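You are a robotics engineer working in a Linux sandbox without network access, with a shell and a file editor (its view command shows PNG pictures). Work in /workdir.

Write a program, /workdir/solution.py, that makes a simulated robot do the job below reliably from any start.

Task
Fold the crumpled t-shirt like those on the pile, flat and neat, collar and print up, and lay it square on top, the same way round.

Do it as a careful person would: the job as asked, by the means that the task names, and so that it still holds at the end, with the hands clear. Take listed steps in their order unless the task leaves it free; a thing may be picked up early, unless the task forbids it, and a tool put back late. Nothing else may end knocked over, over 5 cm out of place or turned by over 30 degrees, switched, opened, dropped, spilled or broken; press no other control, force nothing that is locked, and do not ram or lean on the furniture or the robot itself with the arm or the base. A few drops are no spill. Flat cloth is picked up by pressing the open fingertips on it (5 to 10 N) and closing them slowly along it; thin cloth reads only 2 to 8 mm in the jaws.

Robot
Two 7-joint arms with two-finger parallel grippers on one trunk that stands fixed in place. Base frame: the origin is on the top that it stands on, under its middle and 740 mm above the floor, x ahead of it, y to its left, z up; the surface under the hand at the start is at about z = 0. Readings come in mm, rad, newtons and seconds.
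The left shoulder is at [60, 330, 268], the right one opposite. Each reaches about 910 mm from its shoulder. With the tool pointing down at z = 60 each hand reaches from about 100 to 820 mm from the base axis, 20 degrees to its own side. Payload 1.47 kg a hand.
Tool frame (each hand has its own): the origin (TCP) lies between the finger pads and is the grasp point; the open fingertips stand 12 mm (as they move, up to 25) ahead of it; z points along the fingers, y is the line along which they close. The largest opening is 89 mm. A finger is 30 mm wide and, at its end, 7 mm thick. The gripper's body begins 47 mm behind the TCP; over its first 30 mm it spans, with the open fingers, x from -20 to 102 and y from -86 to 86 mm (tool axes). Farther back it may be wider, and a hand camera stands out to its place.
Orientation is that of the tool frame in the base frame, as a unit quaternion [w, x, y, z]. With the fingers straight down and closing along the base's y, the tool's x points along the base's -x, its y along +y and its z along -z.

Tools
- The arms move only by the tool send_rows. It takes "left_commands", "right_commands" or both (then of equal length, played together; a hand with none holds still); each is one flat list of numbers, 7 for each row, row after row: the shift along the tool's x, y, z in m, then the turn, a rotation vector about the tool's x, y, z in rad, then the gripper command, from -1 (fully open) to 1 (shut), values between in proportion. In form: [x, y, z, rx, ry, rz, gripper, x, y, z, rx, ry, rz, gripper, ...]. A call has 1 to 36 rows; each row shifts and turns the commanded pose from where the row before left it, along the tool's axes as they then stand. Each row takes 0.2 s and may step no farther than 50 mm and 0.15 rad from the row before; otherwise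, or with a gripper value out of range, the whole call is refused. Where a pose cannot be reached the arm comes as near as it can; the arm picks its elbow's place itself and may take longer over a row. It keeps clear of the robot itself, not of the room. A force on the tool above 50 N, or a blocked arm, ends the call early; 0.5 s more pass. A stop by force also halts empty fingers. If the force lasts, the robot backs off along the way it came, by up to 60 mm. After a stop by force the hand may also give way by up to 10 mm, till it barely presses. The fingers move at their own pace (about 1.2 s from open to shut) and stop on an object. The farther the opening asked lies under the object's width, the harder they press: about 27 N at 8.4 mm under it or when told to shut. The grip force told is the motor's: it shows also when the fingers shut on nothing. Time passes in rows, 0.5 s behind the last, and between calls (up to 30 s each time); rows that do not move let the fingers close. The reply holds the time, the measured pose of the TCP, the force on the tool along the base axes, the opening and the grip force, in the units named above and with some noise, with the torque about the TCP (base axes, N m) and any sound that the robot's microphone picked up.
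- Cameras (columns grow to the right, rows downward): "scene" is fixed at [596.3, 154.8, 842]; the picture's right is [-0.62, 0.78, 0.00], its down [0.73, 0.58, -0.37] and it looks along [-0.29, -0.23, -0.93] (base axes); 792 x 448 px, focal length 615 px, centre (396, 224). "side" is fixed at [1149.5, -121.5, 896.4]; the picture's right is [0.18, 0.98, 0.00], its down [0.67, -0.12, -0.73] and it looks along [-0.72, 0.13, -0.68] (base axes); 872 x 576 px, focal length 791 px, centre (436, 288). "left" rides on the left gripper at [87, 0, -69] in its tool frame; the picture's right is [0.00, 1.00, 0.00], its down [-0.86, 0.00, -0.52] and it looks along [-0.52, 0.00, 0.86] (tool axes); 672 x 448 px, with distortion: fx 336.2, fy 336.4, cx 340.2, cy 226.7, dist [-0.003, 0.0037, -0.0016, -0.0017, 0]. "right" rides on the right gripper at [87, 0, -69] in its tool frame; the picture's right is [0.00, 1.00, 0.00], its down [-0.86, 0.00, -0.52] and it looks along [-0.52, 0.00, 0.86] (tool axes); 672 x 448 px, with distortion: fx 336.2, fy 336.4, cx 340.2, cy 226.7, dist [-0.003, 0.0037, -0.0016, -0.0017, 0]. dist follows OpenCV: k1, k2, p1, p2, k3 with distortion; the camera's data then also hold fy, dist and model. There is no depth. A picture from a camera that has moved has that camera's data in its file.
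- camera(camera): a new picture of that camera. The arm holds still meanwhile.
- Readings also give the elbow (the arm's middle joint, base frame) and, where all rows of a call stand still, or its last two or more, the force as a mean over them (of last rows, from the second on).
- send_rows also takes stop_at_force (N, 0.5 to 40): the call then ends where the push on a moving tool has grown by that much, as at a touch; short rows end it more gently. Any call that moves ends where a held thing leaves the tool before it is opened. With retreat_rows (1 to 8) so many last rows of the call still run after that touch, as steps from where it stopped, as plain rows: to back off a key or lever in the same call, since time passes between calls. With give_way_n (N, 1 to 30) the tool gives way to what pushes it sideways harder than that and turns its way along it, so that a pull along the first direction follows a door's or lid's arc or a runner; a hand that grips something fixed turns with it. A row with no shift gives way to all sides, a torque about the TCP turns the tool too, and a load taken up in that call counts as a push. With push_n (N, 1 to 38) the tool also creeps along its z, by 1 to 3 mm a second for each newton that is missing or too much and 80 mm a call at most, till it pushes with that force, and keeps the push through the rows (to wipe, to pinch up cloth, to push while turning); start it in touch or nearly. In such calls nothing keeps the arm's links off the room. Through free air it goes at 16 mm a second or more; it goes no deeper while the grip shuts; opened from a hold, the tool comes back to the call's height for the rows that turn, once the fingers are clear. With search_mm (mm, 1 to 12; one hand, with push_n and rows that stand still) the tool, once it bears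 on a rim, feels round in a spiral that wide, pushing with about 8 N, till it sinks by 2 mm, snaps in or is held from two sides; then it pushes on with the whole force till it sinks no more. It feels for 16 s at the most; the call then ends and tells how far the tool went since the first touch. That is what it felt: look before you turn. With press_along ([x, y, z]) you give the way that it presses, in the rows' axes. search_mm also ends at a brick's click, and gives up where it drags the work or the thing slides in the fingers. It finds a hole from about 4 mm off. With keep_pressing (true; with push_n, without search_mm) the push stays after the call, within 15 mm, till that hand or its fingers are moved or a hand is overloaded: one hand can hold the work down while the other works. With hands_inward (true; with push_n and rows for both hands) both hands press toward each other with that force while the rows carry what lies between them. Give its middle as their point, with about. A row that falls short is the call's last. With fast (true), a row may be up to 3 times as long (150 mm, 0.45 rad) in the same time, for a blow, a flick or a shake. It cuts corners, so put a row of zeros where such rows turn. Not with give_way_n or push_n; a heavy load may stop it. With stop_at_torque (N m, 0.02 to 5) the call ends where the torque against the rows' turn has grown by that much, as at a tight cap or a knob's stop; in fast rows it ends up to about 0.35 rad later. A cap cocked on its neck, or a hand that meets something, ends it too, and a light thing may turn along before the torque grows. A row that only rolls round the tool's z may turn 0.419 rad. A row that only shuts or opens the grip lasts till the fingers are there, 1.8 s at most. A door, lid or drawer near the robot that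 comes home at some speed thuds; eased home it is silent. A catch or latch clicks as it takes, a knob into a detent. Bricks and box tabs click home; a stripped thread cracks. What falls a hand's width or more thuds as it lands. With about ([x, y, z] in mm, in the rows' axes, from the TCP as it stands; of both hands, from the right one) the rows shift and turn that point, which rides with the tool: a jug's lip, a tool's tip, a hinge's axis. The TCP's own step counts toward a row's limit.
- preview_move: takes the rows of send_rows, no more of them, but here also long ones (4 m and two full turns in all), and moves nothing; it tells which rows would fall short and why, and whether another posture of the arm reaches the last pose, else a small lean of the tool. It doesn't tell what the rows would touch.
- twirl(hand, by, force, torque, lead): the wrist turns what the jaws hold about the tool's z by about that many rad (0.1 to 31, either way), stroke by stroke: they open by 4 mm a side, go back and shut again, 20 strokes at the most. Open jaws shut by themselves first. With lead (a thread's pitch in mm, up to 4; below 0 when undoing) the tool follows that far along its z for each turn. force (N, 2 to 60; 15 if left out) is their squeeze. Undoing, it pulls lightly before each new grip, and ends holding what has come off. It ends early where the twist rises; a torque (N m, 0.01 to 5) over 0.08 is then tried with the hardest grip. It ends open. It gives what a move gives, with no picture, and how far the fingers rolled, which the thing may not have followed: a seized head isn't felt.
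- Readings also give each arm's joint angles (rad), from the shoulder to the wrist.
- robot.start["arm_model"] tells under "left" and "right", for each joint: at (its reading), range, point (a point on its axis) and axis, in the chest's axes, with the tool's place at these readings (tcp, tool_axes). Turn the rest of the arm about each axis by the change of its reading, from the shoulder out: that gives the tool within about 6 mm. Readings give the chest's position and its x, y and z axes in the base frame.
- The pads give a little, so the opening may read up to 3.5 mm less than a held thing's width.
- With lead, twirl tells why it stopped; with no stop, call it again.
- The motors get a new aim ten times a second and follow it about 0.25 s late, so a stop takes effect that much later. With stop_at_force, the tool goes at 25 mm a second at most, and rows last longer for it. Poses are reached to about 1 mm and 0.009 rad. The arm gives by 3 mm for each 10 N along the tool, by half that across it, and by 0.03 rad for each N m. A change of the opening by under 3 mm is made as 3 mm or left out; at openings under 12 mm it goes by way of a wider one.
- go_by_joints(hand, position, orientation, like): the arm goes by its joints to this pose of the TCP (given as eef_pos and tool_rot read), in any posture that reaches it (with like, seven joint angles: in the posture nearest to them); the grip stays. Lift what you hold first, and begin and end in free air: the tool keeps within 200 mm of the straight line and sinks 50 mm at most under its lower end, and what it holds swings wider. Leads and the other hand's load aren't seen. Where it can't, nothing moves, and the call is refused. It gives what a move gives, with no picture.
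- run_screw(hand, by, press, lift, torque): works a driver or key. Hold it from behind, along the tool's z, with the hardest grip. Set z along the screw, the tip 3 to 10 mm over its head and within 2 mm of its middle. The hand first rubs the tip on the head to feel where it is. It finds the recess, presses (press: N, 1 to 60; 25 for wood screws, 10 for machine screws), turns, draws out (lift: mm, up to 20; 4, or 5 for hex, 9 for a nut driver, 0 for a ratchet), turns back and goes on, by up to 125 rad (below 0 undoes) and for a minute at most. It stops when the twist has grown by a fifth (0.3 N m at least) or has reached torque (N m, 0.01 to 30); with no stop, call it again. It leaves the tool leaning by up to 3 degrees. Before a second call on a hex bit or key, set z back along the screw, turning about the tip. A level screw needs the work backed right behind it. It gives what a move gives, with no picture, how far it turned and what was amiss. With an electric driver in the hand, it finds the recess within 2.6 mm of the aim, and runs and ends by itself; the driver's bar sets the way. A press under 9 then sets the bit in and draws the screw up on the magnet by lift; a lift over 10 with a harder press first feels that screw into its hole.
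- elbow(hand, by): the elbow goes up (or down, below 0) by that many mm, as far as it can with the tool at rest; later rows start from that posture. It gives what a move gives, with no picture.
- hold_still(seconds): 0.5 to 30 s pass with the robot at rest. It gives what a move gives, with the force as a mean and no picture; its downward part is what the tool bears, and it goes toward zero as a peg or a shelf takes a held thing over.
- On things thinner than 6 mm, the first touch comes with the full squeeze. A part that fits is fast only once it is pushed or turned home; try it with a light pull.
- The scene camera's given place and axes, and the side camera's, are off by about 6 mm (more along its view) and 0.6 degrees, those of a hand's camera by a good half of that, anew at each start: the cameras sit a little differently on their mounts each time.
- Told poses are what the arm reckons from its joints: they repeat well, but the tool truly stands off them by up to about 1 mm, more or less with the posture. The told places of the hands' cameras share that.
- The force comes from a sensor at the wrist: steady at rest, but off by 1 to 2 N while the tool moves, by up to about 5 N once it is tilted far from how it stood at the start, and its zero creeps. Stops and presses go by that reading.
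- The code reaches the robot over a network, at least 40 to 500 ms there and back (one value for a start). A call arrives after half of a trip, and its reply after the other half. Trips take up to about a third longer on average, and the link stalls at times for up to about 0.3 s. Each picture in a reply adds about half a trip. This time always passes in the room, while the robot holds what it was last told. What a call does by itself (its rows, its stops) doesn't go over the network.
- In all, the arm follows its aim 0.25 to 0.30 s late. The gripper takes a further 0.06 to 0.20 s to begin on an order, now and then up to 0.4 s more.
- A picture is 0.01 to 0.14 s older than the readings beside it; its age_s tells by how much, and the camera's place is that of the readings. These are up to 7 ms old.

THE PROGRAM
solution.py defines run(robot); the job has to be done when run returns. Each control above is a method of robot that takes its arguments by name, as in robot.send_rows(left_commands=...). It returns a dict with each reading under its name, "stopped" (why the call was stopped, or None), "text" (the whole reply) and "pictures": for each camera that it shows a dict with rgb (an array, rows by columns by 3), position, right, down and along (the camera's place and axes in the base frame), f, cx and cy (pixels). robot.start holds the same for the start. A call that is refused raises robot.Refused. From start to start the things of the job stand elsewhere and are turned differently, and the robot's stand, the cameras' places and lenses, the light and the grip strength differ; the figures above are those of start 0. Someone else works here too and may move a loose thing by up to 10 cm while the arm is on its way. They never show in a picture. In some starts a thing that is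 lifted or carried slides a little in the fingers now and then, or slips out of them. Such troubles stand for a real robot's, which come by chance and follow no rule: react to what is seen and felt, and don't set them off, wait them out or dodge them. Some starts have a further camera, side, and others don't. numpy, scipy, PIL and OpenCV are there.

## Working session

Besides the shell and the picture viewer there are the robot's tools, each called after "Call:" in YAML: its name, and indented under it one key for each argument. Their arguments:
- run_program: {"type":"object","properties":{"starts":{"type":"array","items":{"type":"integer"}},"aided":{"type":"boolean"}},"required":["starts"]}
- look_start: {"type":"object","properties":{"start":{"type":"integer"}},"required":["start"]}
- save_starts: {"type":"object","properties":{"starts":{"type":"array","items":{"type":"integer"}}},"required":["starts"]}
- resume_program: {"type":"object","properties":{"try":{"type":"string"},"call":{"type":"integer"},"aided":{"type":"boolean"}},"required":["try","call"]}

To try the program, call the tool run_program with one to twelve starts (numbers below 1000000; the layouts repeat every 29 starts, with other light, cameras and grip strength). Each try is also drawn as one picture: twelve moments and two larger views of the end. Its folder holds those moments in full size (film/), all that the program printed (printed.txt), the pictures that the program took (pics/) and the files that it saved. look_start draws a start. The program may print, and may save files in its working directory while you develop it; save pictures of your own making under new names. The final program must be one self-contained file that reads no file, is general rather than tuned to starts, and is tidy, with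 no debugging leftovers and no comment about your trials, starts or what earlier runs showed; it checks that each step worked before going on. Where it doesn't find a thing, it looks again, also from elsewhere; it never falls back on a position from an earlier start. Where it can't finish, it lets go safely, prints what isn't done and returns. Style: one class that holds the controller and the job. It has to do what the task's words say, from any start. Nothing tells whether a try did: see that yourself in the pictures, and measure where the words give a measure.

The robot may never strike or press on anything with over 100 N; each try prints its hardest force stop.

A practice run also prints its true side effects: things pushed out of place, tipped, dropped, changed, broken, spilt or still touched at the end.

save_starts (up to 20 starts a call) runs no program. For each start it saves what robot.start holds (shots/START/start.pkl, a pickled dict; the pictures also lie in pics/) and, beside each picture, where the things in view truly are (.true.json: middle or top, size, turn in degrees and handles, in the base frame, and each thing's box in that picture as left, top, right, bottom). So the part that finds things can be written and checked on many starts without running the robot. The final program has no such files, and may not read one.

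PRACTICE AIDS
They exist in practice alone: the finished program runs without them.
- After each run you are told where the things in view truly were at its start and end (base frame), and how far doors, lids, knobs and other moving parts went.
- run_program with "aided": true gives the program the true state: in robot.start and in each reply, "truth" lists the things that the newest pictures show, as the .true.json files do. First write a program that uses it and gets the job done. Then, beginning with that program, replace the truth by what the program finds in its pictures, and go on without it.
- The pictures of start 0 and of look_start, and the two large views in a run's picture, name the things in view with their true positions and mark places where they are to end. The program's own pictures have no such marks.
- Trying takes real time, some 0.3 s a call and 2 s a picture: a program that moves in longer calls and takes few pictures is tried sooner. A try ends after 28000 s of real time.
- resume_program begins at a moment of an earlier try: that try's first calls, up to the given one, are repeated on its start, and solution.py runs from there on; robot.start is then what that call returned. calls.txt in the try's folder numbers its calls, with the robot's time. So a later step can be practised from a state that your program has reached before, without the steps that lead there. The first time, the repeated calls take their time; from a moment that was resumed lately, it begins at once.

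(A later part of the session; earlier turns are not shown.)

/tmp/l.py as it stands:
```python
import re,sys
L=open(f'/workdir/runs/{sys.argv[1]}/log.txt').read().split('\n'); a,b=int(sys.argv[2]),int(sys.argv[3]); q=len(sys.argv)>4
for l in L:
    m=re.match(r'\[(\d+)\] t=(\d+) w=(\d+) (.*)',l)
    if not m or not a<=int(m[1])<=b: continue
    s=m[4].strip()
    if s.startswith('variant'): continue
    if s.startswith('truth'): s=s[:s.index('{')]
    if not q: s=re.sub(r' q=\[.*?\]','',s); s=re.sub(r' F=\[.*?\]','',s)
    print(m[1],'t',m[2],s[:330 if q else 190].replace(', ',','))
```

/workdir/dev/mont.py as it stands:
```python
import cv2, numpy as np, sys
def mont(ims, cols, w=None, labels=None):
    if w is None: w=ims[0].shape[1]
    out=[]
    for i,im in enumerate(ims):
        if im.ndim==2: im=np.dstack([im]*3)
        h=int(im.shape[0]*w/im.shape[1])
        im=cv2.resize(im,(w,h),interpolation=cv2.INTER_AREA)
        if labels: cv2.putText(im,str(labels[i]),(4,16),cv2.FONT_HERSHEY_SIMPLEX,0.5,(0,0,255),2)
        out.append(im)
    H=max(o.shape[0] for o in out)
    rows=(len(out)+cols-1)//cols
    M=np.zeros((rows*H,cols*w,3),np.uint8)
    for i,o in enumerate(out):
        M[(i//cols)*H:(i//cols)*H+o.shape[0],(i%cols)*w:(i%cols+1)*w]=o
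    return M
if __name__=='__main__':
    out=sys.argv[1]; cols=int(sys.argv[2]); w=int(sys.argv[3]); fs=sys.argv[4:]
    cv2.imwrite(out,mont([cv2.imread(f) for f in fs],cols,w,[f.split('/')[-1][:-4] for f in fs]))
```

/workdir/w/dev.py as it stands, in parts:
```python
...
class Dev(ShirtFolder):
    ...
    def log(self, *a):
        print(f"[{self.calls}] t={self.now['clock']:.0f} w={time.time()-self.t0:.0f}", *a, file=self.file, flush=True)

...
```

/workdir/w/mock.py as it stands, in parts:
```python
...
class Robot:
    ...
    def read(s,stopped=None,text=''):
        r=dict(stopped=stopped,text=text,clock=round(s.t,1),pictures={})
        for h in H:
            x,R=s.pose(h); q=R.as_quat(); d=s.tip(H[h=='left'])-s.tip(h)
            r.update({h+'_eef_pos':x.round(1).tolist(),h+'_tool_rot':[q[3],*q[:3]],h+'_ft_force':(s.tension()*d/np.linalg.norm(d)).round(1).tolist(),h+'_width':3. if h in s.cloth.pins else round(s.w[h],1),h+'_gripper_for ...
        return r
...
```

View /tmp/a.png

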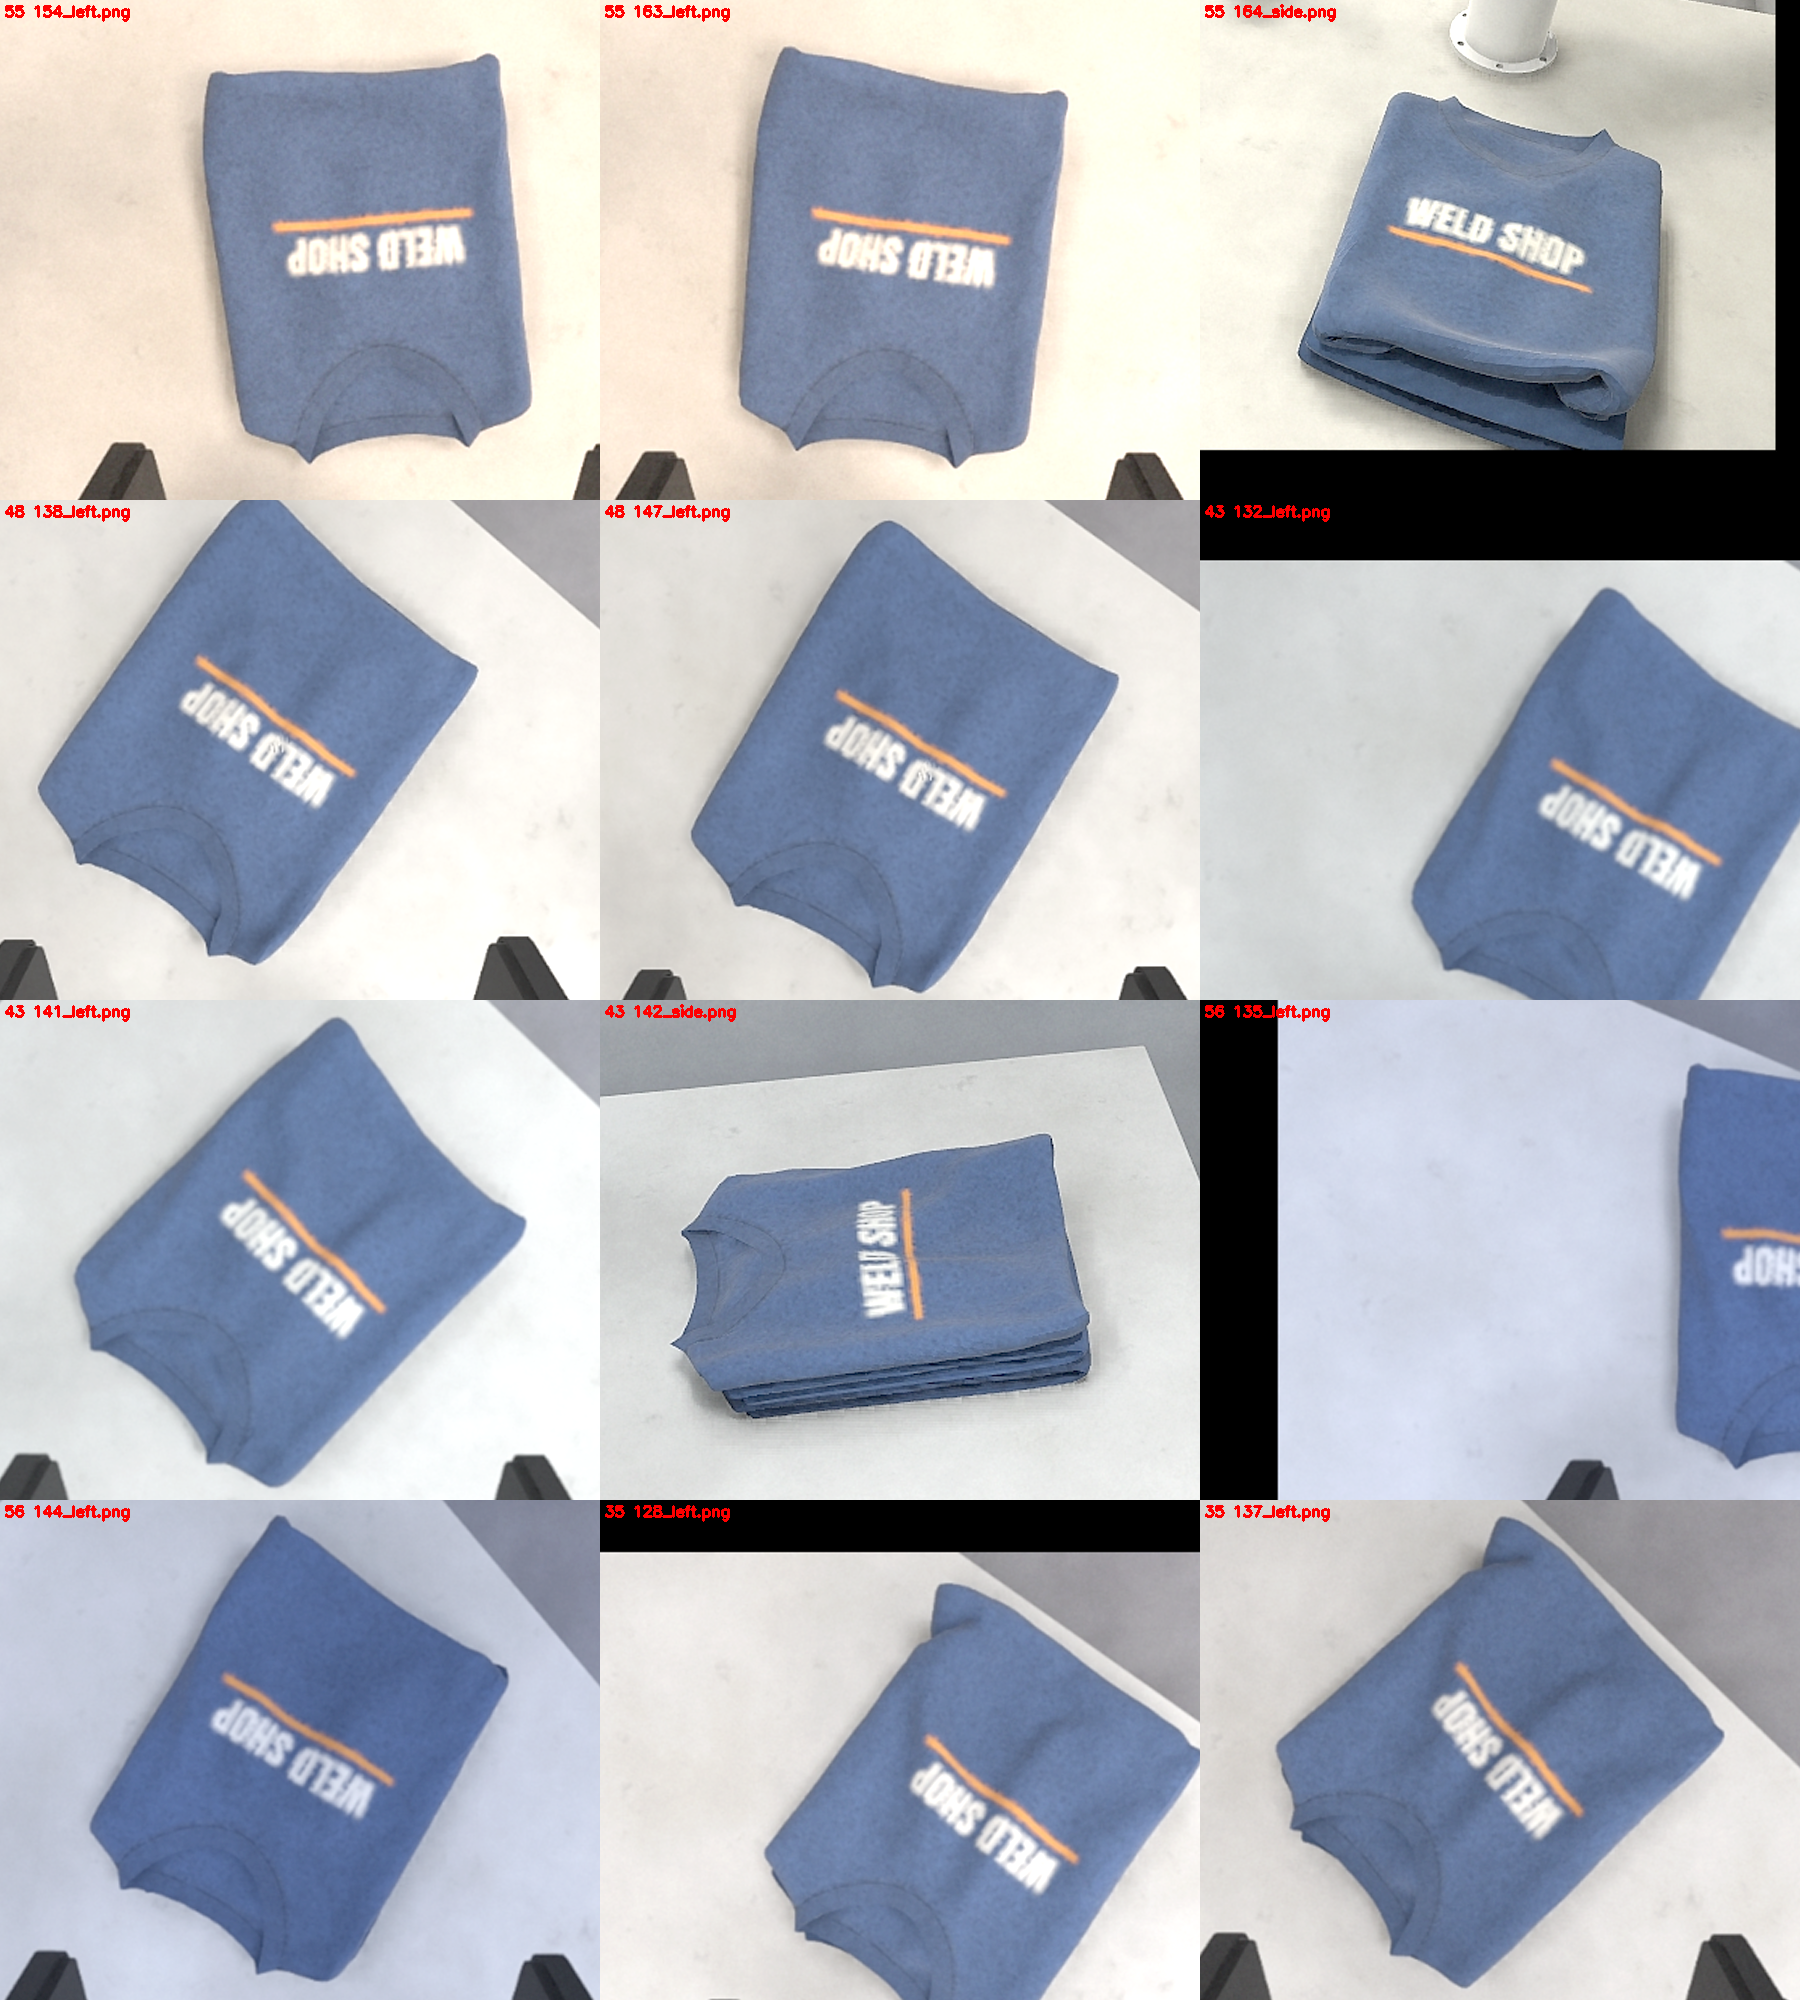

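```bash
cd /workdir; for r in 55:8:18 13:11:21 43:8:15 56:8:15 40:8:15 35:8:15 51:8:15 47:4:20; do IFS=: read s a b <<< $r; echo == $s; python3 /tmp/l.py 022_start$s $a $b | grep -v SIDE | cut -c1-130; done
```

```text
== 55
8 t 16 send  |l [380,416,471,15,30,8] w=88.7 |r [459,-223,435,15,30,8] w=88.7
8 t 16 PINCH {'r': (608,-145)} [130.5] {'thickness': 20}
9 t 19 send  |l [380,416,471,15,30,8] w=88.7 |r [608,-145,30,-50,0,0] w=41.9
10 t 24 send  |l [380,416,471,15,30,8] w=88.7 |r [609,-145,6,-50,0,0] w=4.3
10 t 24 ===== take_lowest
10 t 24 PLAN [0.5,[(486,36),'-96.0deg']]
11 t 32 send  |l [378,416,470,15,30,8] w=88.7 |r [498,140,794,47,54,57] w=4.0
12 t 36 send  |l [378,416,470,15,30,8] w=88.7 |r [444,-362,401,-5,0,0] w=4.0
13 t 39 send  |l [404,41,369,-40,23,-20] w=88.7 |r [444,-362,400,-5,0,0] w=4.0
14 t 39 truth [[448,-96,2],[467,-275,27],[475,-361,393],[461,-96,19]] [468,-359,68] 
14 t 39 END [(477,-124),-101.7]
14 t 39 PINCH {'l': (477,-124)} [-101.7] {}
15 t 42 send  |l [479,-124,17,-102,0,0] w=41.6 |r [444,-362,400,-5,0,0] w=4.0
16 t 47 send  |l [480,-126,5,-102,1,0] w=5.6 |r [444,-362,400,-5,0,0] w=4.0
17 t 51 send  |l [371,123,556,-34,4,-2] w=5.2 |r [370,-320,561,1,0,0] w=4.0
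18 t 56 send stopped in row 5 (right hand): the force on the tool changed by as muc |l [371,219,555,-34,1,-1] w=5.6 |r [371,-418,5
18 t 56 STRETCH 637.7
18 t 56 ===== take_below
18 t 56 PLAN [0.6,[(474,-120),'34.0deg']]
18 t 56 PLAN [0.4,[(408,-150),'-144.0deg']]
== 13
11 t 21 send  |l [389,274,436,-10,31,-5] w=88.8 |r [378,-414,472,-15,30,-8] w=88.8
11 t 21 PINCH {'l': (576,7)} [122.2] {'thickness': 20}
12 t 24 send  |l [576,5,30,-58,0,0] w=42.0 |r [378,-414,472,-15,30,-8] w=88.8
13 t 30 send  |l [577,5,8,-58,0,0] w=3.6 |r [378,-414,472,-15,30,-8] w=88.8
13 t 30 ===== take_lowest
13 t 30 PLAN [0.4,[(432,-132),'112.0deg']]
14 t 36 send  |l [470,-225,795,-54,52,-72] w=3.2 |r [378,-416,470,-15,30,-8] w=88.8
15 t 40 send  |l [281,237,399,-22,0,0] w=3.2 |r [378,-416,469,-15,30,-8] w=88.8
16 t 43 send  |l [281,237,399,-22,0,0] w=3.2 |r [330,-136,370,36,25,18] w=88.8
17 t 43 truth [[396,-68,3],[372,166,8],[317,235,392],[370,-47,25]] [334,283,78] 
17 t 43 END [(367,-44),126.9]
17 t 43 PINCH {'r': (367,-44)} [126.9] {}
18 t 48 send  |l [281,236,399,-22,0,0] w=3.2 |r [366,-43,16,127,0,0] w=42.4
19 t 52 send  |l [281,237,399,-22,0,0] w=3.2 |r [367,-41,6,127,0,1] w=6.4
20 t 57 send  |l [370,235,560,-17,0,0] w=3.2 |r [371,-232,557,17,0,-1] w=5.6
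21 t 62 send stopped in row 5 (right hand): the force on the tool changed by as muc |l [369,330,561,-17,0,0] w=3.6 |r [372,-327,56
21 t 62 STRETCH 657.3
21 t 62 ===== take_below
21 t 62 PLAN [0.3,[(408,-30),'2.0deg']]
21 t 62 PLAN [0.3,[(342,-24),'168.0deg']]
== 43
8 t 13 send  |l [377,415,470,15,30,8] w=88.9 |r [358,-273,436,11,30,6] w=88.9
8 t 13 PINCH {'r': (417,-210)} [89.1] {'thickness': 20}
9 t 17 send  |l [377,415,470,15,30,8] w=88.9 |r [419,-210,30,89,0,0] w=41.7
10 t 22 send  |l [377,416,470,15,30,8] w=88.9 |r [420,-210,5,89,0,0] w=3.9
10 t 22 ===== take_lowest
10 t 22 PLAN [0.0,[(396,102),'-106.0deg']]
11 t 28 send  |l [379,416,470,15,30,8] w=88.9 |r [423,200,795,55,45,66] w=3.9
12 t 32 send  |l [379,416,470,15,30,8] w=88.9 |r [284,-283,401,12,0,0] w=3.9
13 t 34 send  |l [307,110,370,-41,24,-20] w=88.9 |r [284,-283,401,12,0,0] w=3.9
14 t 34 truth [[475,-55,2],[301,-269,2],[252,-286,389],[341,-61,1]] [279,-312,92] 
14 t 34 END [(446,-80),-130.8]
14 t 34 PINCH {'l': (446,-80)} [-130.8] {}
15 t 38 send  |l [446,-80,15,-131,0,0] w=41.7 |r [284,-283,401,12,0,0] w=3.9
== 56
8 t 14 send  |l [378,415,469,15,30,8] w=89.0 |r [439,-91,435,32,27,16] w=89.0
8 t 14 PINCH {'r': (478,-4)} [56.8] {'thickness': 20}
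9 t 16 send  |l [379,415,469,15,30,8] w=89.0 |r [477,-3,30,57,0,0] w=41.9
10 t 25 send  |l [379,415,469,15,30,8] w=89.0 |r [479,-2,6,57,0,0] w=4.8
10 t 25 ===== take_lowest
10 t 25 PLAN [0.4,[(426,132),'-114.0deg']]
11 t 31 send  |l [379,415,469,15,30,8] w=89.0 |r [468,224,795,54,52,72] w=4.8
12 t 35 send  |l [379,415,469,15,30,8] w=89.0 |r [261,-233,400,25,0,0] w=4.5
13 t 37 send  |l [321,136,371,-36,25,-18] w=89.0 |r [261,-233,400,25,0,0] w=4.5
14 t 37 truth [[430,75,15],[304,-177,1],[245,-244,392],[294,1,1]] [205,-259,78] 
14 t 37 END [(426,41),-109.5]
14 t 37 PINCH {'l': (426,41)} [-109.5] {}
15 t 41 send  |l [427,39,16,-110,0,0] w=41.9 |r [261,-233,400,25,0,0] w=4.5
== 40
8 t 16 send  |l [379,416,470,15,30,8] w=88.9 |r [396,-43,434,41,24,20] w=88.9
8 t 16 PINCH {'r': (441,51)} [86.0] {'thickness': 20}
9 t 19 send  |l [379,416,470,15,30,9] w=88.9 |r [440,51,29,86,0,0] w=42.0
10 t 24 send  |l [379,416,470,15,30,9] w=88.9 |r [441,52,5,86,0,0] w=4.4
10 t 24 ===== take_lowest
10 t 24 PLAN [0.9,[(426,132),'-114.0deg']]
11 t 30 send  |l [379,416,470,15,30,8] w=88.9 |r [469,223,796,53,53,71] w=4.4
12 t 35 send  |l [379,416,470,15,30,8] w=88.9 |r [263,-233,399,25,0,0] w=4.4
13 t 38 send  |l [321,137,370,-36,25,-19] w=88.9 |r [263,-232,399,25,0,0] w=4.4
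14 t 38 truth [[417,67,7],[281,-148,5],[243,-244,393],[277,-33,1]] [278,-271,91] 
14 t 38 END [(420,33),-95.5]
14 t 38 PINCH {'l': (420,33)} [-95.5] {}
15 t 41 send  |l [419,33,16,-96,0,0] w=42.0 |r [263,-232,399,25,0,0] w=4.4
== 35
8 t 15 send  |l [379,416,470,15,30,8] w=88.8 |r [319,-52,434,47,21,22] w=88.8
8 t 15 PINCH {'r': (375,49)} [112.8] {'thickness': 20}
9 t 19 send  |l [379,415,470,15,30,8] w=88.8 |r [377,52,31,113,0,0] w=42.0
10 t 24 send  |l [378,415,470,15,30,8] w=88.8 |r [378,53,5,113,0,1] w=4.0
10 t 24 ===== take_lowest
10 t 24 PLAN [1.8,[(390,114),'-106.0deg']]
11 t 30 send  |l [378,415,470,15,30,8] w=88.8 |r [418,214,794,57,44,67] w=4.0
12 t 35 send  |l [378,415,470,15,30,8] w=88.8 |r [279,-271,400,15,0,0] w=4.0
13 t 38 send  |l [298,121,371,-41,23,-20] w=88.8 |r [279,-271,400,15,0,0] w=4.0
14 t 38 truth [[456,-17,9],[330,-189,15],[235,-284,398],[309,-24,2]] [280,-326,84] 
14 t 38 END [(441,-51),-129.7]
14 t 38 PINCH {'l': (441,-51)} [-129.7] {}
15 t 42 send  |l [442,-53,17,-130,0,0] w=42.0 |r [279,-271,400,15,0,0] w=4.0
== 51
8 t 14 send  |l [379,416,471,15,30,8] w=88.7 |r [332,-119,436,37,25,19] w=88.7
8 t 14 PINCH {'r': (408,-31)} [111.6] {'thickness': 20}
9 t 17 send  |l [380,415,471,15,30,8] w=88.7 |r [407,-31,29,112,0,0] w=41.9
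10 t 23 send  |l [380,415,471,15,30,8] w=88.7 |r [408,-30,5,112,0,0] w=4.3
10 t 23 ===== take_lowest
10 t 23 PLAN [0.6,[(426,132),'-114.0deg']]
11 t 29 send  |l [379,415,470,15,30,8] w=88.7 |r [468,222,796,54,52,72] w=4.3
12 t 34 send  |l [379,415,470,15,30,8] w=88.7 |r [263,-234,401,25,0,0] w=4.3
13 t 36 send  |l [320,137,370,-36,25,-18] w=88.7 |r [263,-234,401,25,0,0] w=4.3
14 t 36 truth [[465,25,8],[286,-107,9],[231,-252,398],[289,-17,1]] [278,-275,89] 
14 t 36 END [(454,-9),-130.3]
14 t 36 PINCH {'l': (454,-9)} [-130.3] {}
15 t 40 send  |l [454,-9,16,-130,0,0] w=42.5 |r [263,-234,401,25,0,0] w=4.3
== 47
4 t 8 truth [[207,-267,2],[144,-166,2],[54,-242,1],[229,-219,1]] [89,-46,2] 
4 t 8 PRINTS [[(646,-247),'99.8deg']]
4 t 8 FIND_PILE True
4 t 8 HEADROOM 150.0
4 t 8 ===== take_lobe
5 t 13 send  |l [136,82,434,-73,9,-29] w=88.8 |r [314,-272,436,13,7,1] w=88.8
6 t 13 truth [[207,-267,2],[144,-166,2],[54,-242,1],[229,-219,1]] [89,-46,2] 
7 t 13 truth [[207,-267,2],[144,-166,2],[54,-242,1],[229,-219,1]] [89,-46,2] 
7 t 13 END [(258,-256),115.4]
7 t 13 LOBE ['right',(258,-256),115.4]
8 t 18 send  |l [380,415,470,15,30,8] w=88.8 |r [314,-272,436,13,7,1] w=88.8
8 t 18 PINCH {'r': (258,-256)} [115.4] {'thickness': 20}
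9 t 22 send  |l [379,415,470,15,30,8] w=88.8 |r [257,-255,38,115,-16,34] w=41.5
10 t 33 send  |l [379,415,470,15,30,8] w=88.8 |r [258,-255,11,115,-16,35] w=4.0
10 t 33 ===== take_lowest
10 t 33 PLAN [0.4,[(246,60),'-82.0deg']]
11 t 40 send  |l [379,415,470,15,30,8] w=88.8 |r [229,161,798,71,22,62] w=3.6
12 t 44 send  |l [379,415,470,15,30,8] w=88.8 |r [302,-335,399,-1,0,0] w=3.6
13 t 48 send  |l [205,86,369,-59,16,-26] w=88.8 |r [302,-335,399,-1,0,0] w=3.6
14 t 48 truth [[350,-241,5],[305,-158,5],[266,-150,4],[246,-339,296]] [326,-356,20] 
14 t 48 END [(252,-163),-81.6]
14 t 48 PINCH {'l': (252,-163)} [-81.6] {}
15 t 52 send  |l [251,-165,17,-82,0,0] w=42.0 |r [302,-335,399,-1,0,0] w=3.6
16 t 56 send  |l [252,-166,8,-82,0,0] w=7.6 |r [302,-335,399,-1,0,0] w=3.6
17 t 61 send  |l [327,305,556,-5,0,0] w=6.5 |r [331,-104,559,40,1,1] w=3.6
18 t 65 send stopped in row 4 (left hand): the force on the tool changed by as much |l [328,375,556,-5,0,0] w=6.5 |r [331,-173,558
18 t 65 STRETCH 548.7
18 t 65 ===== take_below
18 t 65 PLAN [7.8,[(378,78),'-4.0deg']]
18 t 65 PLAN [2.3,[(270,24),'174.0deg']]
19 t 68 send  |l [238,297,576,-11,0,0] w=6.5 |r [182,-237,575,33,0,0] w=3.6
20 t 68 truth [[202,16,221],[229,315,529],[219,304,568],[156,-135,557]] [244,71,371] 
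```

```bash
cd /workdir; python3 - <<'P'
import cv2,glob,sys,os
sys.path.insert(0,'dev')
from mont import mont
ims=[];labs=[]
for s in (55,13,47):
    for f in sorted(glob.glob(f'runs/022_start{s}/film/*.png'))[:3]:
        ims.append(cv2.resize(cv2.imread(f),(660,440))); labs.append(f'{s} {os.path.basename(f)}')
for s,k in ((47,7),(47,14),(55,7)):
    f=glob.glob(f'runs/022_start{s}/v{k:03d}*.jpg')[0]; ims.append(cv2.imread(f)[85:525,20:680]); labs.append(f'{s} {os.path.basename(f)}')
cv2.imwrite('/tmp/a.png',mont(ims,3,660,labs))
P
```

```text
(no output)
```

View /tmp/a.png

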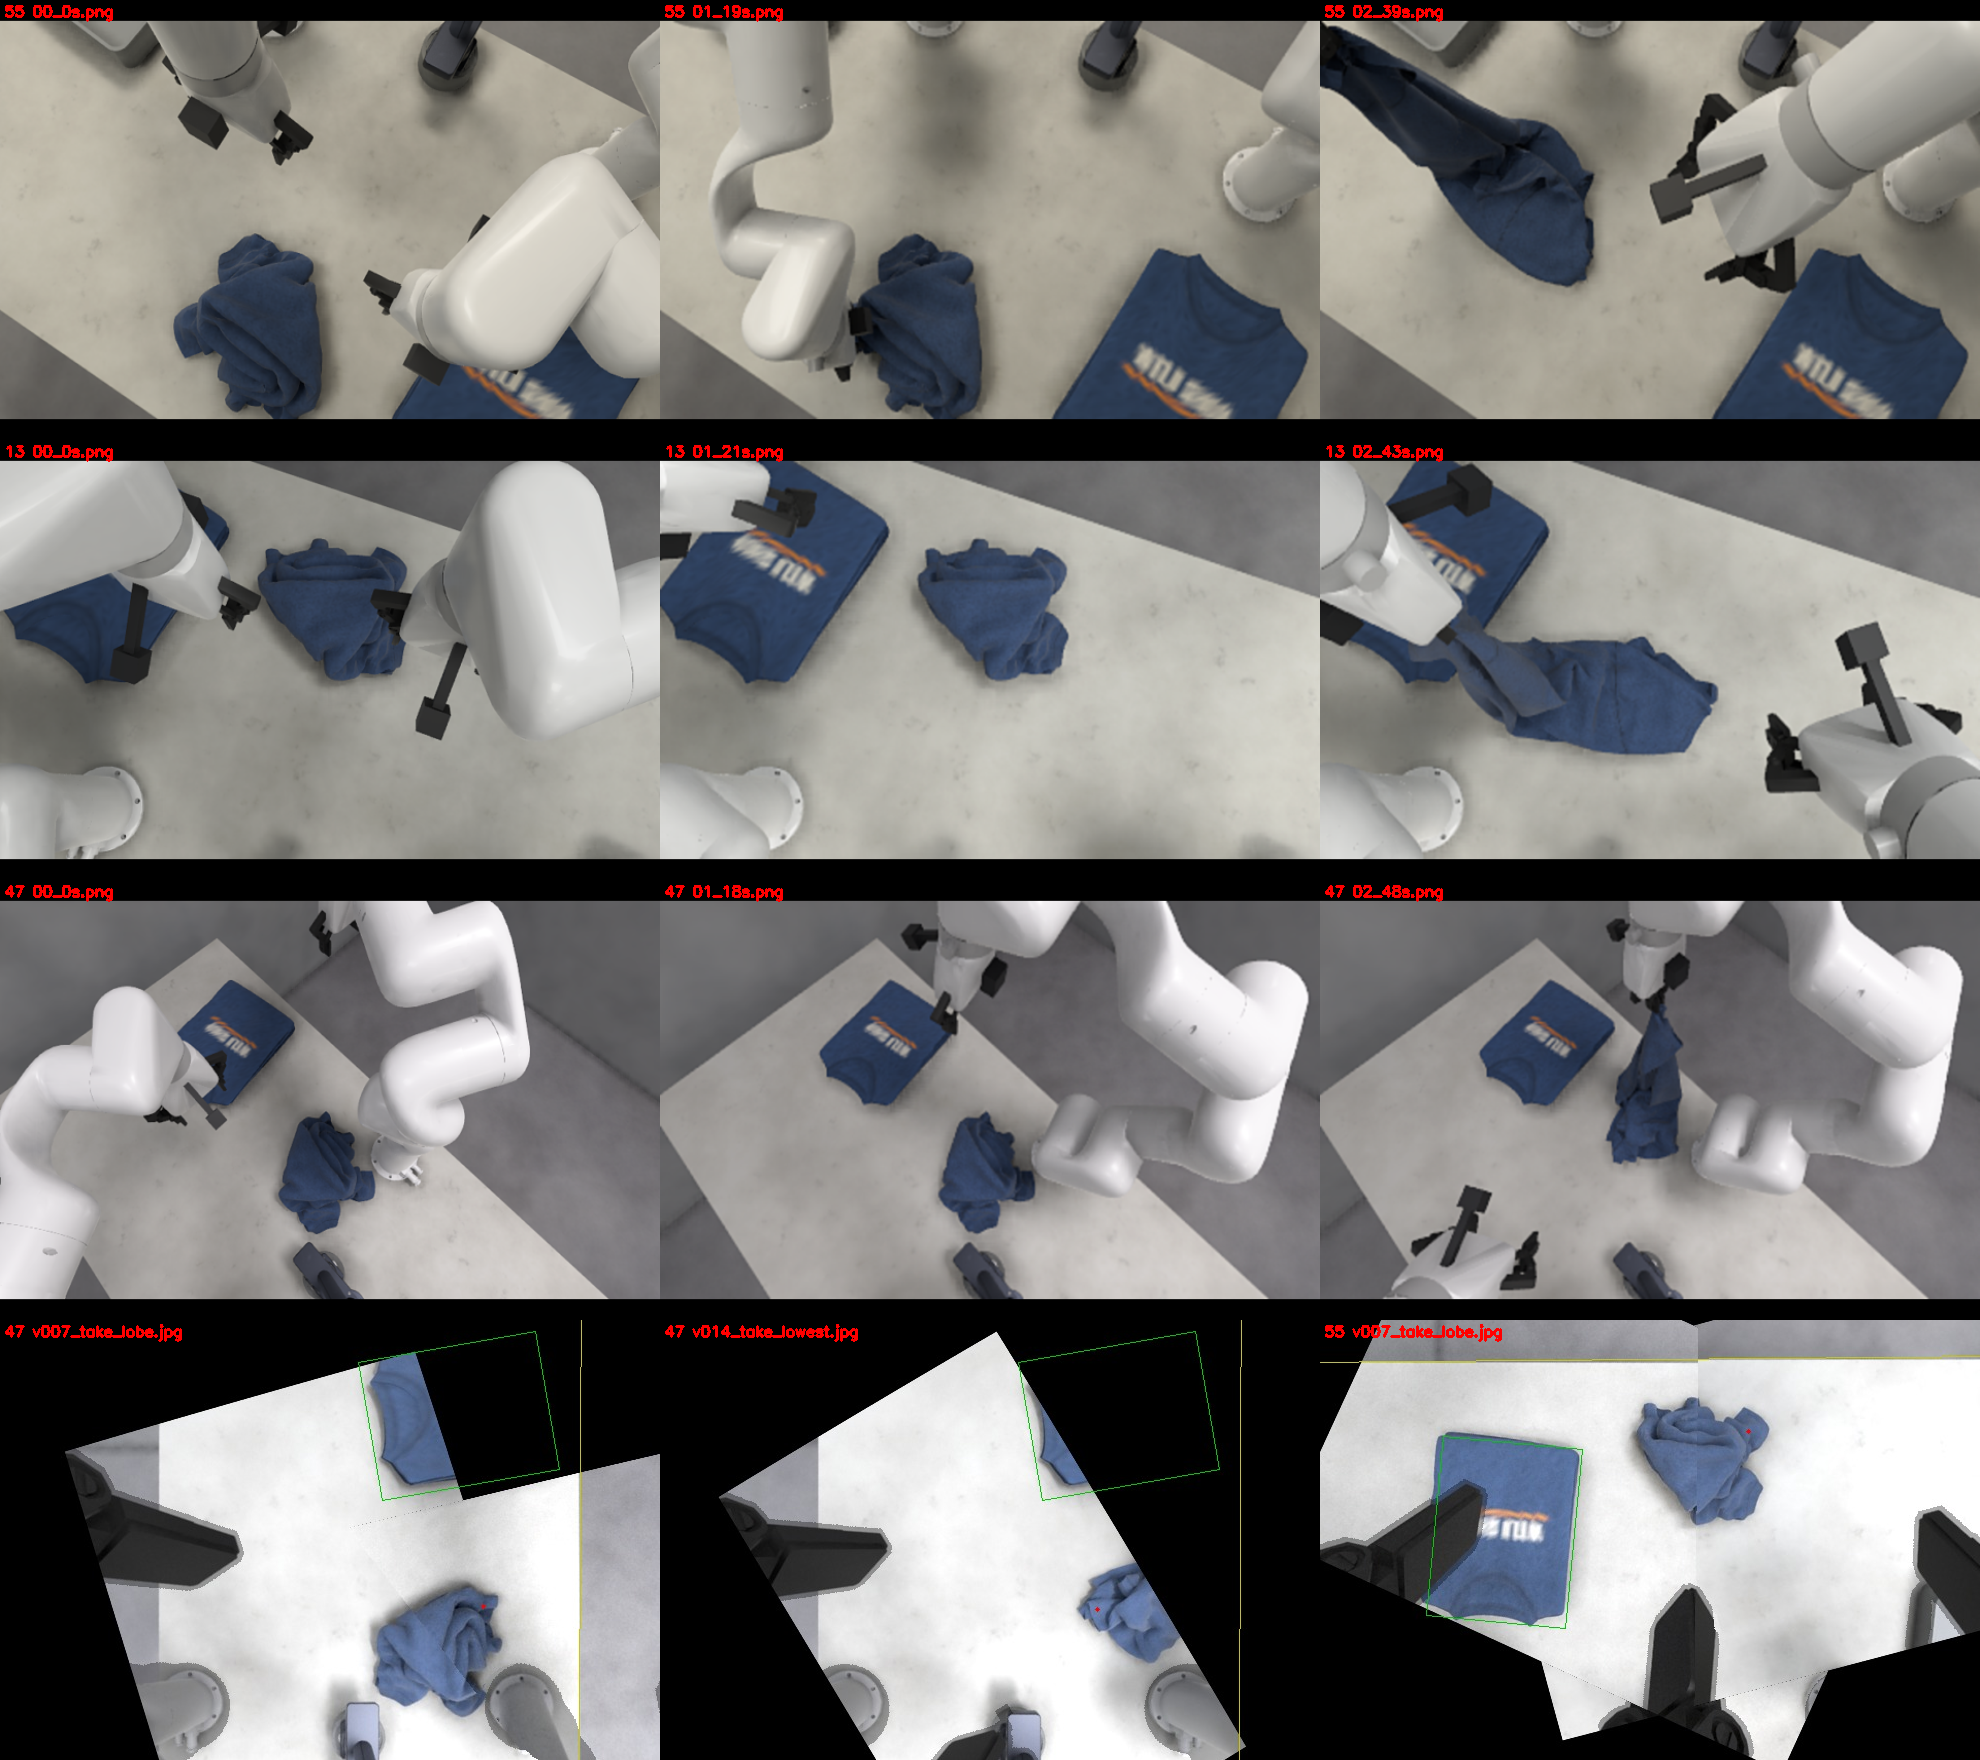

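```bash
cd /workdir; cat > /tmp/lo.py <<'P'
import re,glob,sys,json,numpy as np,ast
sys.path.insert(0,'/workdir/dev'); 
def unit(a): return np.exp(1j*np.radians(a))
for f in sorted(sum((glob.glob(f'runs/{b}_*/log.txt') for b in sys.argv[1:]),[])):
    L=open(f).read().split('\n')
    for i,l in enumerate(L):
        if '===== halve' in l:
            j=max(k for k in range(i) if '===== lay_out' in L[k])
            pl=next(x for x in L[j:] if 'PLAN' in x); m=re.search(r"PLAN \[([\d.]+), \[\((-?\d+), (-?\d+)\), '(-?[\d.]+)deg",pl); fr=(complex(int(m[2]),int(m[3])),unit(float(m[4])))
            def pr(x):
                m=re.search(r"\((-?\d+), (-?\d+)\), '(-?[\d.]+)deg",x); p=(complex(int(m[1]),int(m[2]))-fr[0])/fr[1]; return round(p.real),round(p.imag),round(np.degrees(np.angle(unit(float(m[3]))/fr[1])),1)
            p1=[x for x in L[j:i] if 'PRINTS [[' in x][-1]
            k=next((k for k in range(i,len(L)) if 'PINCH' in L[k]),None)
            if k is None: continue
            p2=[x for x in L[i:k] if 'PRINTS [[' in x][-1]
            P=[((complex(int(x),int(y))-fr[0])/fr[1]) for x,y in re.findall(r"'\w': \((-?\d+), (-?\d+)\)",L[k].split('}')[0])]
            st=[x.split()[-1] for x in L[j:] if 'STRETCH' in x][:3]
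            sq=next((x.split('BORDER')[1] for x in L[k:] if 'BORDER' in x),'')
            t=[x for x in L[i:k] if ' truth ' in x][-1]; c=np.array(json.loads(t[t.index('[['):t.index(']]')+2])); n=json.loads(t[t.index(']]')+3:t.index('{')])
            loc=lambda p:(lambda q:(round(q.real),round(q.imag)))((complex(p[0],p[1])-fr[0])/fr[1])
            print(f[5:-8],'cost',m[1],'dir',m[4],'print',pr(p1),pr(p2),'pinch',[(round(p.real),round(p.imag)) for p in P],'spans',st,'fold',sq,'neck',loc(n))
P
python3 /tmp/lo.py 022 021 020 019
```

```text
020_start0 cost 7.1 dir 16.0 print (-19, -3, np.float64(-0.5)) (-15, -3, np.float64(-0.1)) pinch [(-149, 221), (-149, -219)] spans ['440.4', '491.1', '291.7'] fold  [148.7, '-2.7deg', 1.8] neck (183, 0)
020_start10 cost 152.8 dir 22.0 print (20, 25, np.float64(-6.5)) (15, 21, np.float64(-0.8)) pinch [(-118, 214), (-121, -208)] spans ['426.3', '481.3', '291.9'] fold  [156.4, '-2.0deg', 2.0] neck (203, -10)
020_start17 cost 8.5 dir 16.0 print (13, 27, np.float64(-0.8)) (11, 23, np.float64(1.0)) pinch [(-125, 207), (-121, -195)] spans ['438.0', '453.3', '303.1'] fold  [125.5, '-0.2deg', 2.0] neck (187, 22)
020_start19 cost 118.7 dir 24.0 print (26, 30, np.float64(-5.3)) (17, 16, np.float64(-0.4)) pinch [(-116, 221), (-117, -209)] spans ['426.7', '482.1', '311.1'] fold  [138.3, '0.2deg', 1.2] neck (214, 28)
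020_start2 cost 10.9 dir 0.0 print (-34, 15, np.float64(-0.6)) (-33, 16, np.float64(-0.4)) pinch [(-166, 245), (-167, -191)] spans ['414.5', '490.8', '284.1'] fold  [155.6, '-2.5deg', 2.8] neck (174, 13)
020_start23 cost 7.4 dir 16.0 print (-3, -13, np.float64(1.0)) (-3, -13, np.float64(0.7)) pinch [(-138, 205), (-134, -218)] spans ['412.9', '466.7', '294.6'] fold  [125.8, '-0.3deg', 1.2] neck (183, -17)
020_start5 cost 35.0 dir 22.0 print (51, 14, np.float64(-2.0)) (49, 7, np.float64(1.8)) pinch [(-88, 218), (-80, -212)] spans ['421.2', '465.6', '297.8'] fold  [137.0, '0.5deg', 0.9] neck (221, -2)
020_start9 cost 11.9 dir -20.0 print (-28, -2, np.float64(-0.4)) (-27, -2, np.float64(-0.3)) pinch [(-160, 223), (-161, -201)] spans ['416.5', '484.7'] fold  [146.9, '-2.3deg', 0.8] neck (175, -4)
021_start12 cost 40.1 dir -8.0 print (-28, -3, np.float64(-3.1)) (-33, -3, np.float64(-0.3)) pinch [(-166, 198), (-167, -210)] spans ['415.9', '496.7', '300.0'] fold  [147.5, '-1.8deg', 1.1] neck (177, -6)
021_start14 cost 8.4 dir -0.0 print (-43, -65, np.float64(-3.6)) (-42, -65, np.float64(-3.9)) pinch [(-167, 175), (-181, -223)] spans ['418.3', '508.2'] fold  neck (144, -68)
021_start18 cost 18.8 dir -12.0 print (-77, 12, np.float64(3.8)) (-85, 26, np.float64(9.5)) pinch [(22, -208)] spans ['419.8', '419.4'] fold  neck (55, 39)
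021_start9 cost 7.0 dir -0.0 print (-38, -5, np.float64(3.0)) (-40, -5, np.float64(1.0)) pinch [(-176, 218), (-172, -205)] spans ['421.5', '474.4', '291.4'] fold  [141.5, '-2.2deg', 5.0] neck (164, -2)
022_start13 cost 2.8 dir 0.0 print (-55, -2, np.float64(0.6)) (-56, -2, np.float64(0.2)) pinch [(-190, 218), (-189, -218)] spans ['429.2'] fold  neck (149, 0)
022_start35 cost 36.6 dir -10.0 print (14, -18, np.float64(-6.0)) (-11, -8, np.float64(-2.5)) pinch [(-139, 220), (-149, -197)] spans ['421.7', '473.5', '296.5'] fold  [142.0, '2.6deg', 1.5] neck (192, -16)
022_start40 cost 15.8 dir -10.0 print (-63, -13, np.float64(-1.4)) (-62, -13, np.float64(-1.6)) pinch [(-193, 210), (-198, -176)] spans ['414.8', '461.8', '290.2'] fold  [154.5, '-3.7deg', 4.4] neck (146, -33)
022_start43 cost 8.8 dir -0.0 print (-33, -8, np.float64(-2.3)) (-38, -9, np.float64(-1.6)) pinch [(-169, 214), (-175, -216)] spans ['425.1', '477.2', '294.3'] fold  [137.9, '-1.2deg', 2.6] neck (175, -22)
022_start48 cost 53.2 dir -14.0 print (-16, 14, np.float64(-3.5)) (-23, 4, np.float64(0.2)) pinch [(-157, 219), (-156, -213)] spans ['412.0', '474.0', '302.0'] fold  [144.6, '-1.6deg', 1.2] neck (183, -2)
022_start49 cost 57.9 dir -10.0 print (-9, -5, np.float64(-3.6)) (-13, -14, np.float64(-2.0)) pinch [(-143, 190), (-151, -235)] spans ['429.0', '485.5', '298.4'] fold  [151.2, '-0.2deg', 1.4] neck (190, -41)
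022_start51 cost 25.5 dir -12.0 print (-56, -26, np.float64(1.2)) (-64, -29, np.float64(0.6)) pinch [(-200, 201), (-198, -181)] spans ['362.7', '447.1'] fold  neck (133, -38)
022_start55 cost 5.8 dir 12.0 print (-47, -5, np.float64(-0.3)) (-52, -12, np.float64(-0.3)) pinch [(-185, 208), (-186, -231)] spans ['428.1', '481.6', '292.2'] fold  [135.5, '-0.2deg', 1.4] neck (150, -16)
022_start56 cost 7.8 dir -0.0 print (-44, 2, np.float64(1.2)) (-43, 2, np.float64(1.5)) pinch [(-180, 232), (-175, -199)] spans ['440.7', '488.4', '301.0'] fold  [139.9, '-0.1deg', 2.4] neck (165, 4)
```

```bash
cd /workdir; grep -H "The print lies" runs/0{19,20,21,22}_*/printed.txt | cut -c1-190; python3 /tmp/q.py 020/0 020/10 020/17 020/19 020/2 020/23 020/5 021/12 021/9 2>&1 | tail -12; cat dev/replay.py; cat dev/stk.py
```

```text
runs/021_start12/printed.txt:The print lies 11 mm along and -1 mm across from the pile's, turned by 0 degrees; the cloth reaches 12 mm past the pile's edges.
runs/021_start9/printed.txt:The print lies 4 mm along and -4 mm across from the pile's, turned by 1 degrees; the cloth reaches 16 mm past the pile's edges.
runs/022_start35/printed.txt:The print lies -0 mm along and 1 mm across from the pile's, turned by -3 degrees; the cloth reaches 18 mm past the pile's edges.
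runs/022_start40/printed.txt:The print lies -2 mm along and -12 mm across from the pile's, turned by -7 degrees; the cloth reaches 43 mm past the pile's edges.
runs/022_start43/printed.txt:The print lies 10 mm along and -1 mm across from the pile's, turned by -1 degrees; the cloth reaches 22 mm past the pile's edges.
runs/022_start48/printed.txt:The print lies 13 mm along and 4 mm across from the pile's, turned by 0 degrees; the cloth reaches 10 mm past the pile's edges.
runs/022_start49/printed.txt:The print lies 0 mm along and 2 mm across from the pile's, turned by -1 degrees; the cloth reaches 34 mm past the pile's edges.
runs/022_start55/printed.txt:The print lies 1 mm along and 4 mm across from the pile's, turned by -1 degrees; the cloth reaches 7 mm past the pile's edges.
runs/022_start56/printed.txt:The print lies 2 mm along and -5 mm across from the pile's, turned by -3 degrees; the cloth reaches 22 mm past the pile's edges.
020/0 [(-203, -137, 67), (141, -140, 53), (142, 127, 62), (-193, 128, 68)] top 82.0  [[(426, -215), '34.8deg'], -148.7]  [148.7, '-2.7deg', 1.8] slab-vs-print (45+2j) -0.7
020/10 [(-164, -128, 64), (174, -141, 33), (164, 134, 58), (-167, 129, 74)] top 79.0  [[(322, -113), '13.8deg'], -156.4]  [156.4, '-2.0deg', 2.0] slab-vs-print (32-5j) -0.0
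020/17 [(-188, -118, 60), (155, -122, 40), (158, 140, 50), (-175, 134, 70)] top 87.0  [[(404, -223), '32.3deg'], -125.5]  [125.5, '-0.2deg', 2.0] slab-vs-print (40-2j) -0.8
020/19 [(-247, -129, 35), (121, -144, 45), (144, 119, 55), (-173, 129, 65)] top 95.0  [[(316, -91), '19.0deg'], -138.3]  [138.3, '0.2deg', 1.2] slab-vs-print (37-5j) -0.1
020/2 [(-185, -137, 80), (155, -141, 36), (155, 136, 55), (-180, 131, 59)] top 90.0  [[(351, -175), '12.9deg'], -155.6]  [155.6, '-2.5deg', 2.8] slab-vs-print (36-1j) -0.9
020/23 [(-177, -133, 69), (142, -125, 50), (155, 136, 48), (-175, 131, 68)] top 83.0  [[(345, -195), '8.1deg'], -125.8]  [125.8, '-0.3deg', 1.2] slab-vs-print (38-4j) 0.1
020/5 [(-173, -143, 83), (144, -149, 50), (148, 136, 56), (-175, 129, 72)] top 90.0  [[(332, -139), '17.3deg'], -137.0]  [137.0, '0.5deg', 0.9] slab-vs-print (35+0j) -0.6
021/12 [(-173, -129, 79), (152, -149, 41), (151, 141, 50), (-182, 117, 62)] top 102.0  [[(329, -97), '13.4deg'], -147.5]  [147.5, '-1.8deg', 1.1] slab-vs-print (41+1j) -0.4
021/9 [(-178, -131, 69), (154, -144, 51), (147, 134, 59), (-176, 128, 62)] top 100.0  [[(317, -188), '7.8deg'], -141.5]  [141.5, '-2.2deg', 5.0] slab-vs-print (35-3j) 0.2
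import sys,glob,re,json,pickle,cv2,numpy as np
sys.path.insert(0,'/workdir/w'); import main as M
from main import *
class Rb: pass
def views_of(d):
    """list of (call number, stage, [pictures]) for the program's views"""
    vs=sorted(glob.glob(d+'/v*.jpg')); calls=[l for l in open(d+'/calls.txt')]
    pics=sorted(glob.glob(d+'/pics/*_left.png')+glob.glob(d+'/pics/*_right.png'))[2:]
    groups=[]
    for f in pics:
        n=int(f.split('/')[-1][:3])
        if groups and groups[-1][-1][0]==n-1 and f.endswith('right.png') and groups[-1][-1][1].endswith('left.png'): groups[-1].append((n,f))
        else: groups.append([(n,f)])
    assert len(groups)==len(vs),(d,len(groups),len(vs))
    return [(int(v.split('/')[-1][1:4]),v.split('/')[-1][5:-4],[f for _,f in g]) for v,g in zip(vs,groups)]
def folder(pile=None,brink=None):
    x=ShirtFolder.__new__(ShirtFolder); x.white={}; x.pile=pile; x.brink=brink; x.now={h+'_elbow':[0,0,0] for h in HANDS}
    x.state=lambda h:np.zeros(6); x.body=lambda *a:(np.full((1,23,3),5000.),np.ones(23))
    return x
def load(x,fs):
    x.views=[]
    for f in fs:
        p=json.load(open(f[:-4]+'.json')); p['rgb']=cv2.imread(f)[...,::-1]; x.views.append(x.study('left' if 'left' in f else 'right',p))
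import cv2,glob,numpy as np,sys,json,os
sys.path.insert(0,'/workdir/dev')
from mont import mont
# stk.py run tags(comma) cols width starts : crops of side snaps around the shirt
run,want,cols,w=sys.argv[1],sys.argv[2].split(','),int(sys.argv[3]),int(sys.argv[4])
ims=[];labs=[]
for s in sys.argv[5:]:
    d=f'/workdir/runs/{run}_start{s}'
    tags=[(int(l[1:l.index(']')]),l.split('SIDE ')[1].strip()) for l in open(d+'/log.txt') if ' SIDE ' in l]
    fs=sorted(glob.glob(d+'/pics/*_side.png'))[-len(tags):] if tags else []
    for (k,t),f in zip(tags,fs):
        if t in want:
            im=cv2.imread(f); b,g,r=cv2.split(im.astype(float)); m=((b>1.35*r)&(b>50)&(b<190)).astype('uint8')
            m=cv2.morphologyEx(m,cv2.MORPH_OPEN,np.ones((21,21))); ys,xs=np.nonzero(m)
            if not len(ys): continue
            cy,cx=(ys.min()+ys.max())//2,(xs.min()+xs.max())//2; R=int(max(np.ptp(ys),np.ptp(xs))/2+35)
            c=cv2.copyMakeBorder(im,600,600,600,600,0)[cy+600-R:cy+600+R,cx+600-R:cx+600+R]
            c=np.clip((cv2.resize(c,(w,w),interpolation=cv2.INTER_CUBIC)/255.)**0.7*255,0,255).astype('uint8'); ims.append(c); labs.append(f'{s}:{k} {t}')
cv2.imwrite('/tmp/a.png',mont(ims,cols,w,labs))
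```

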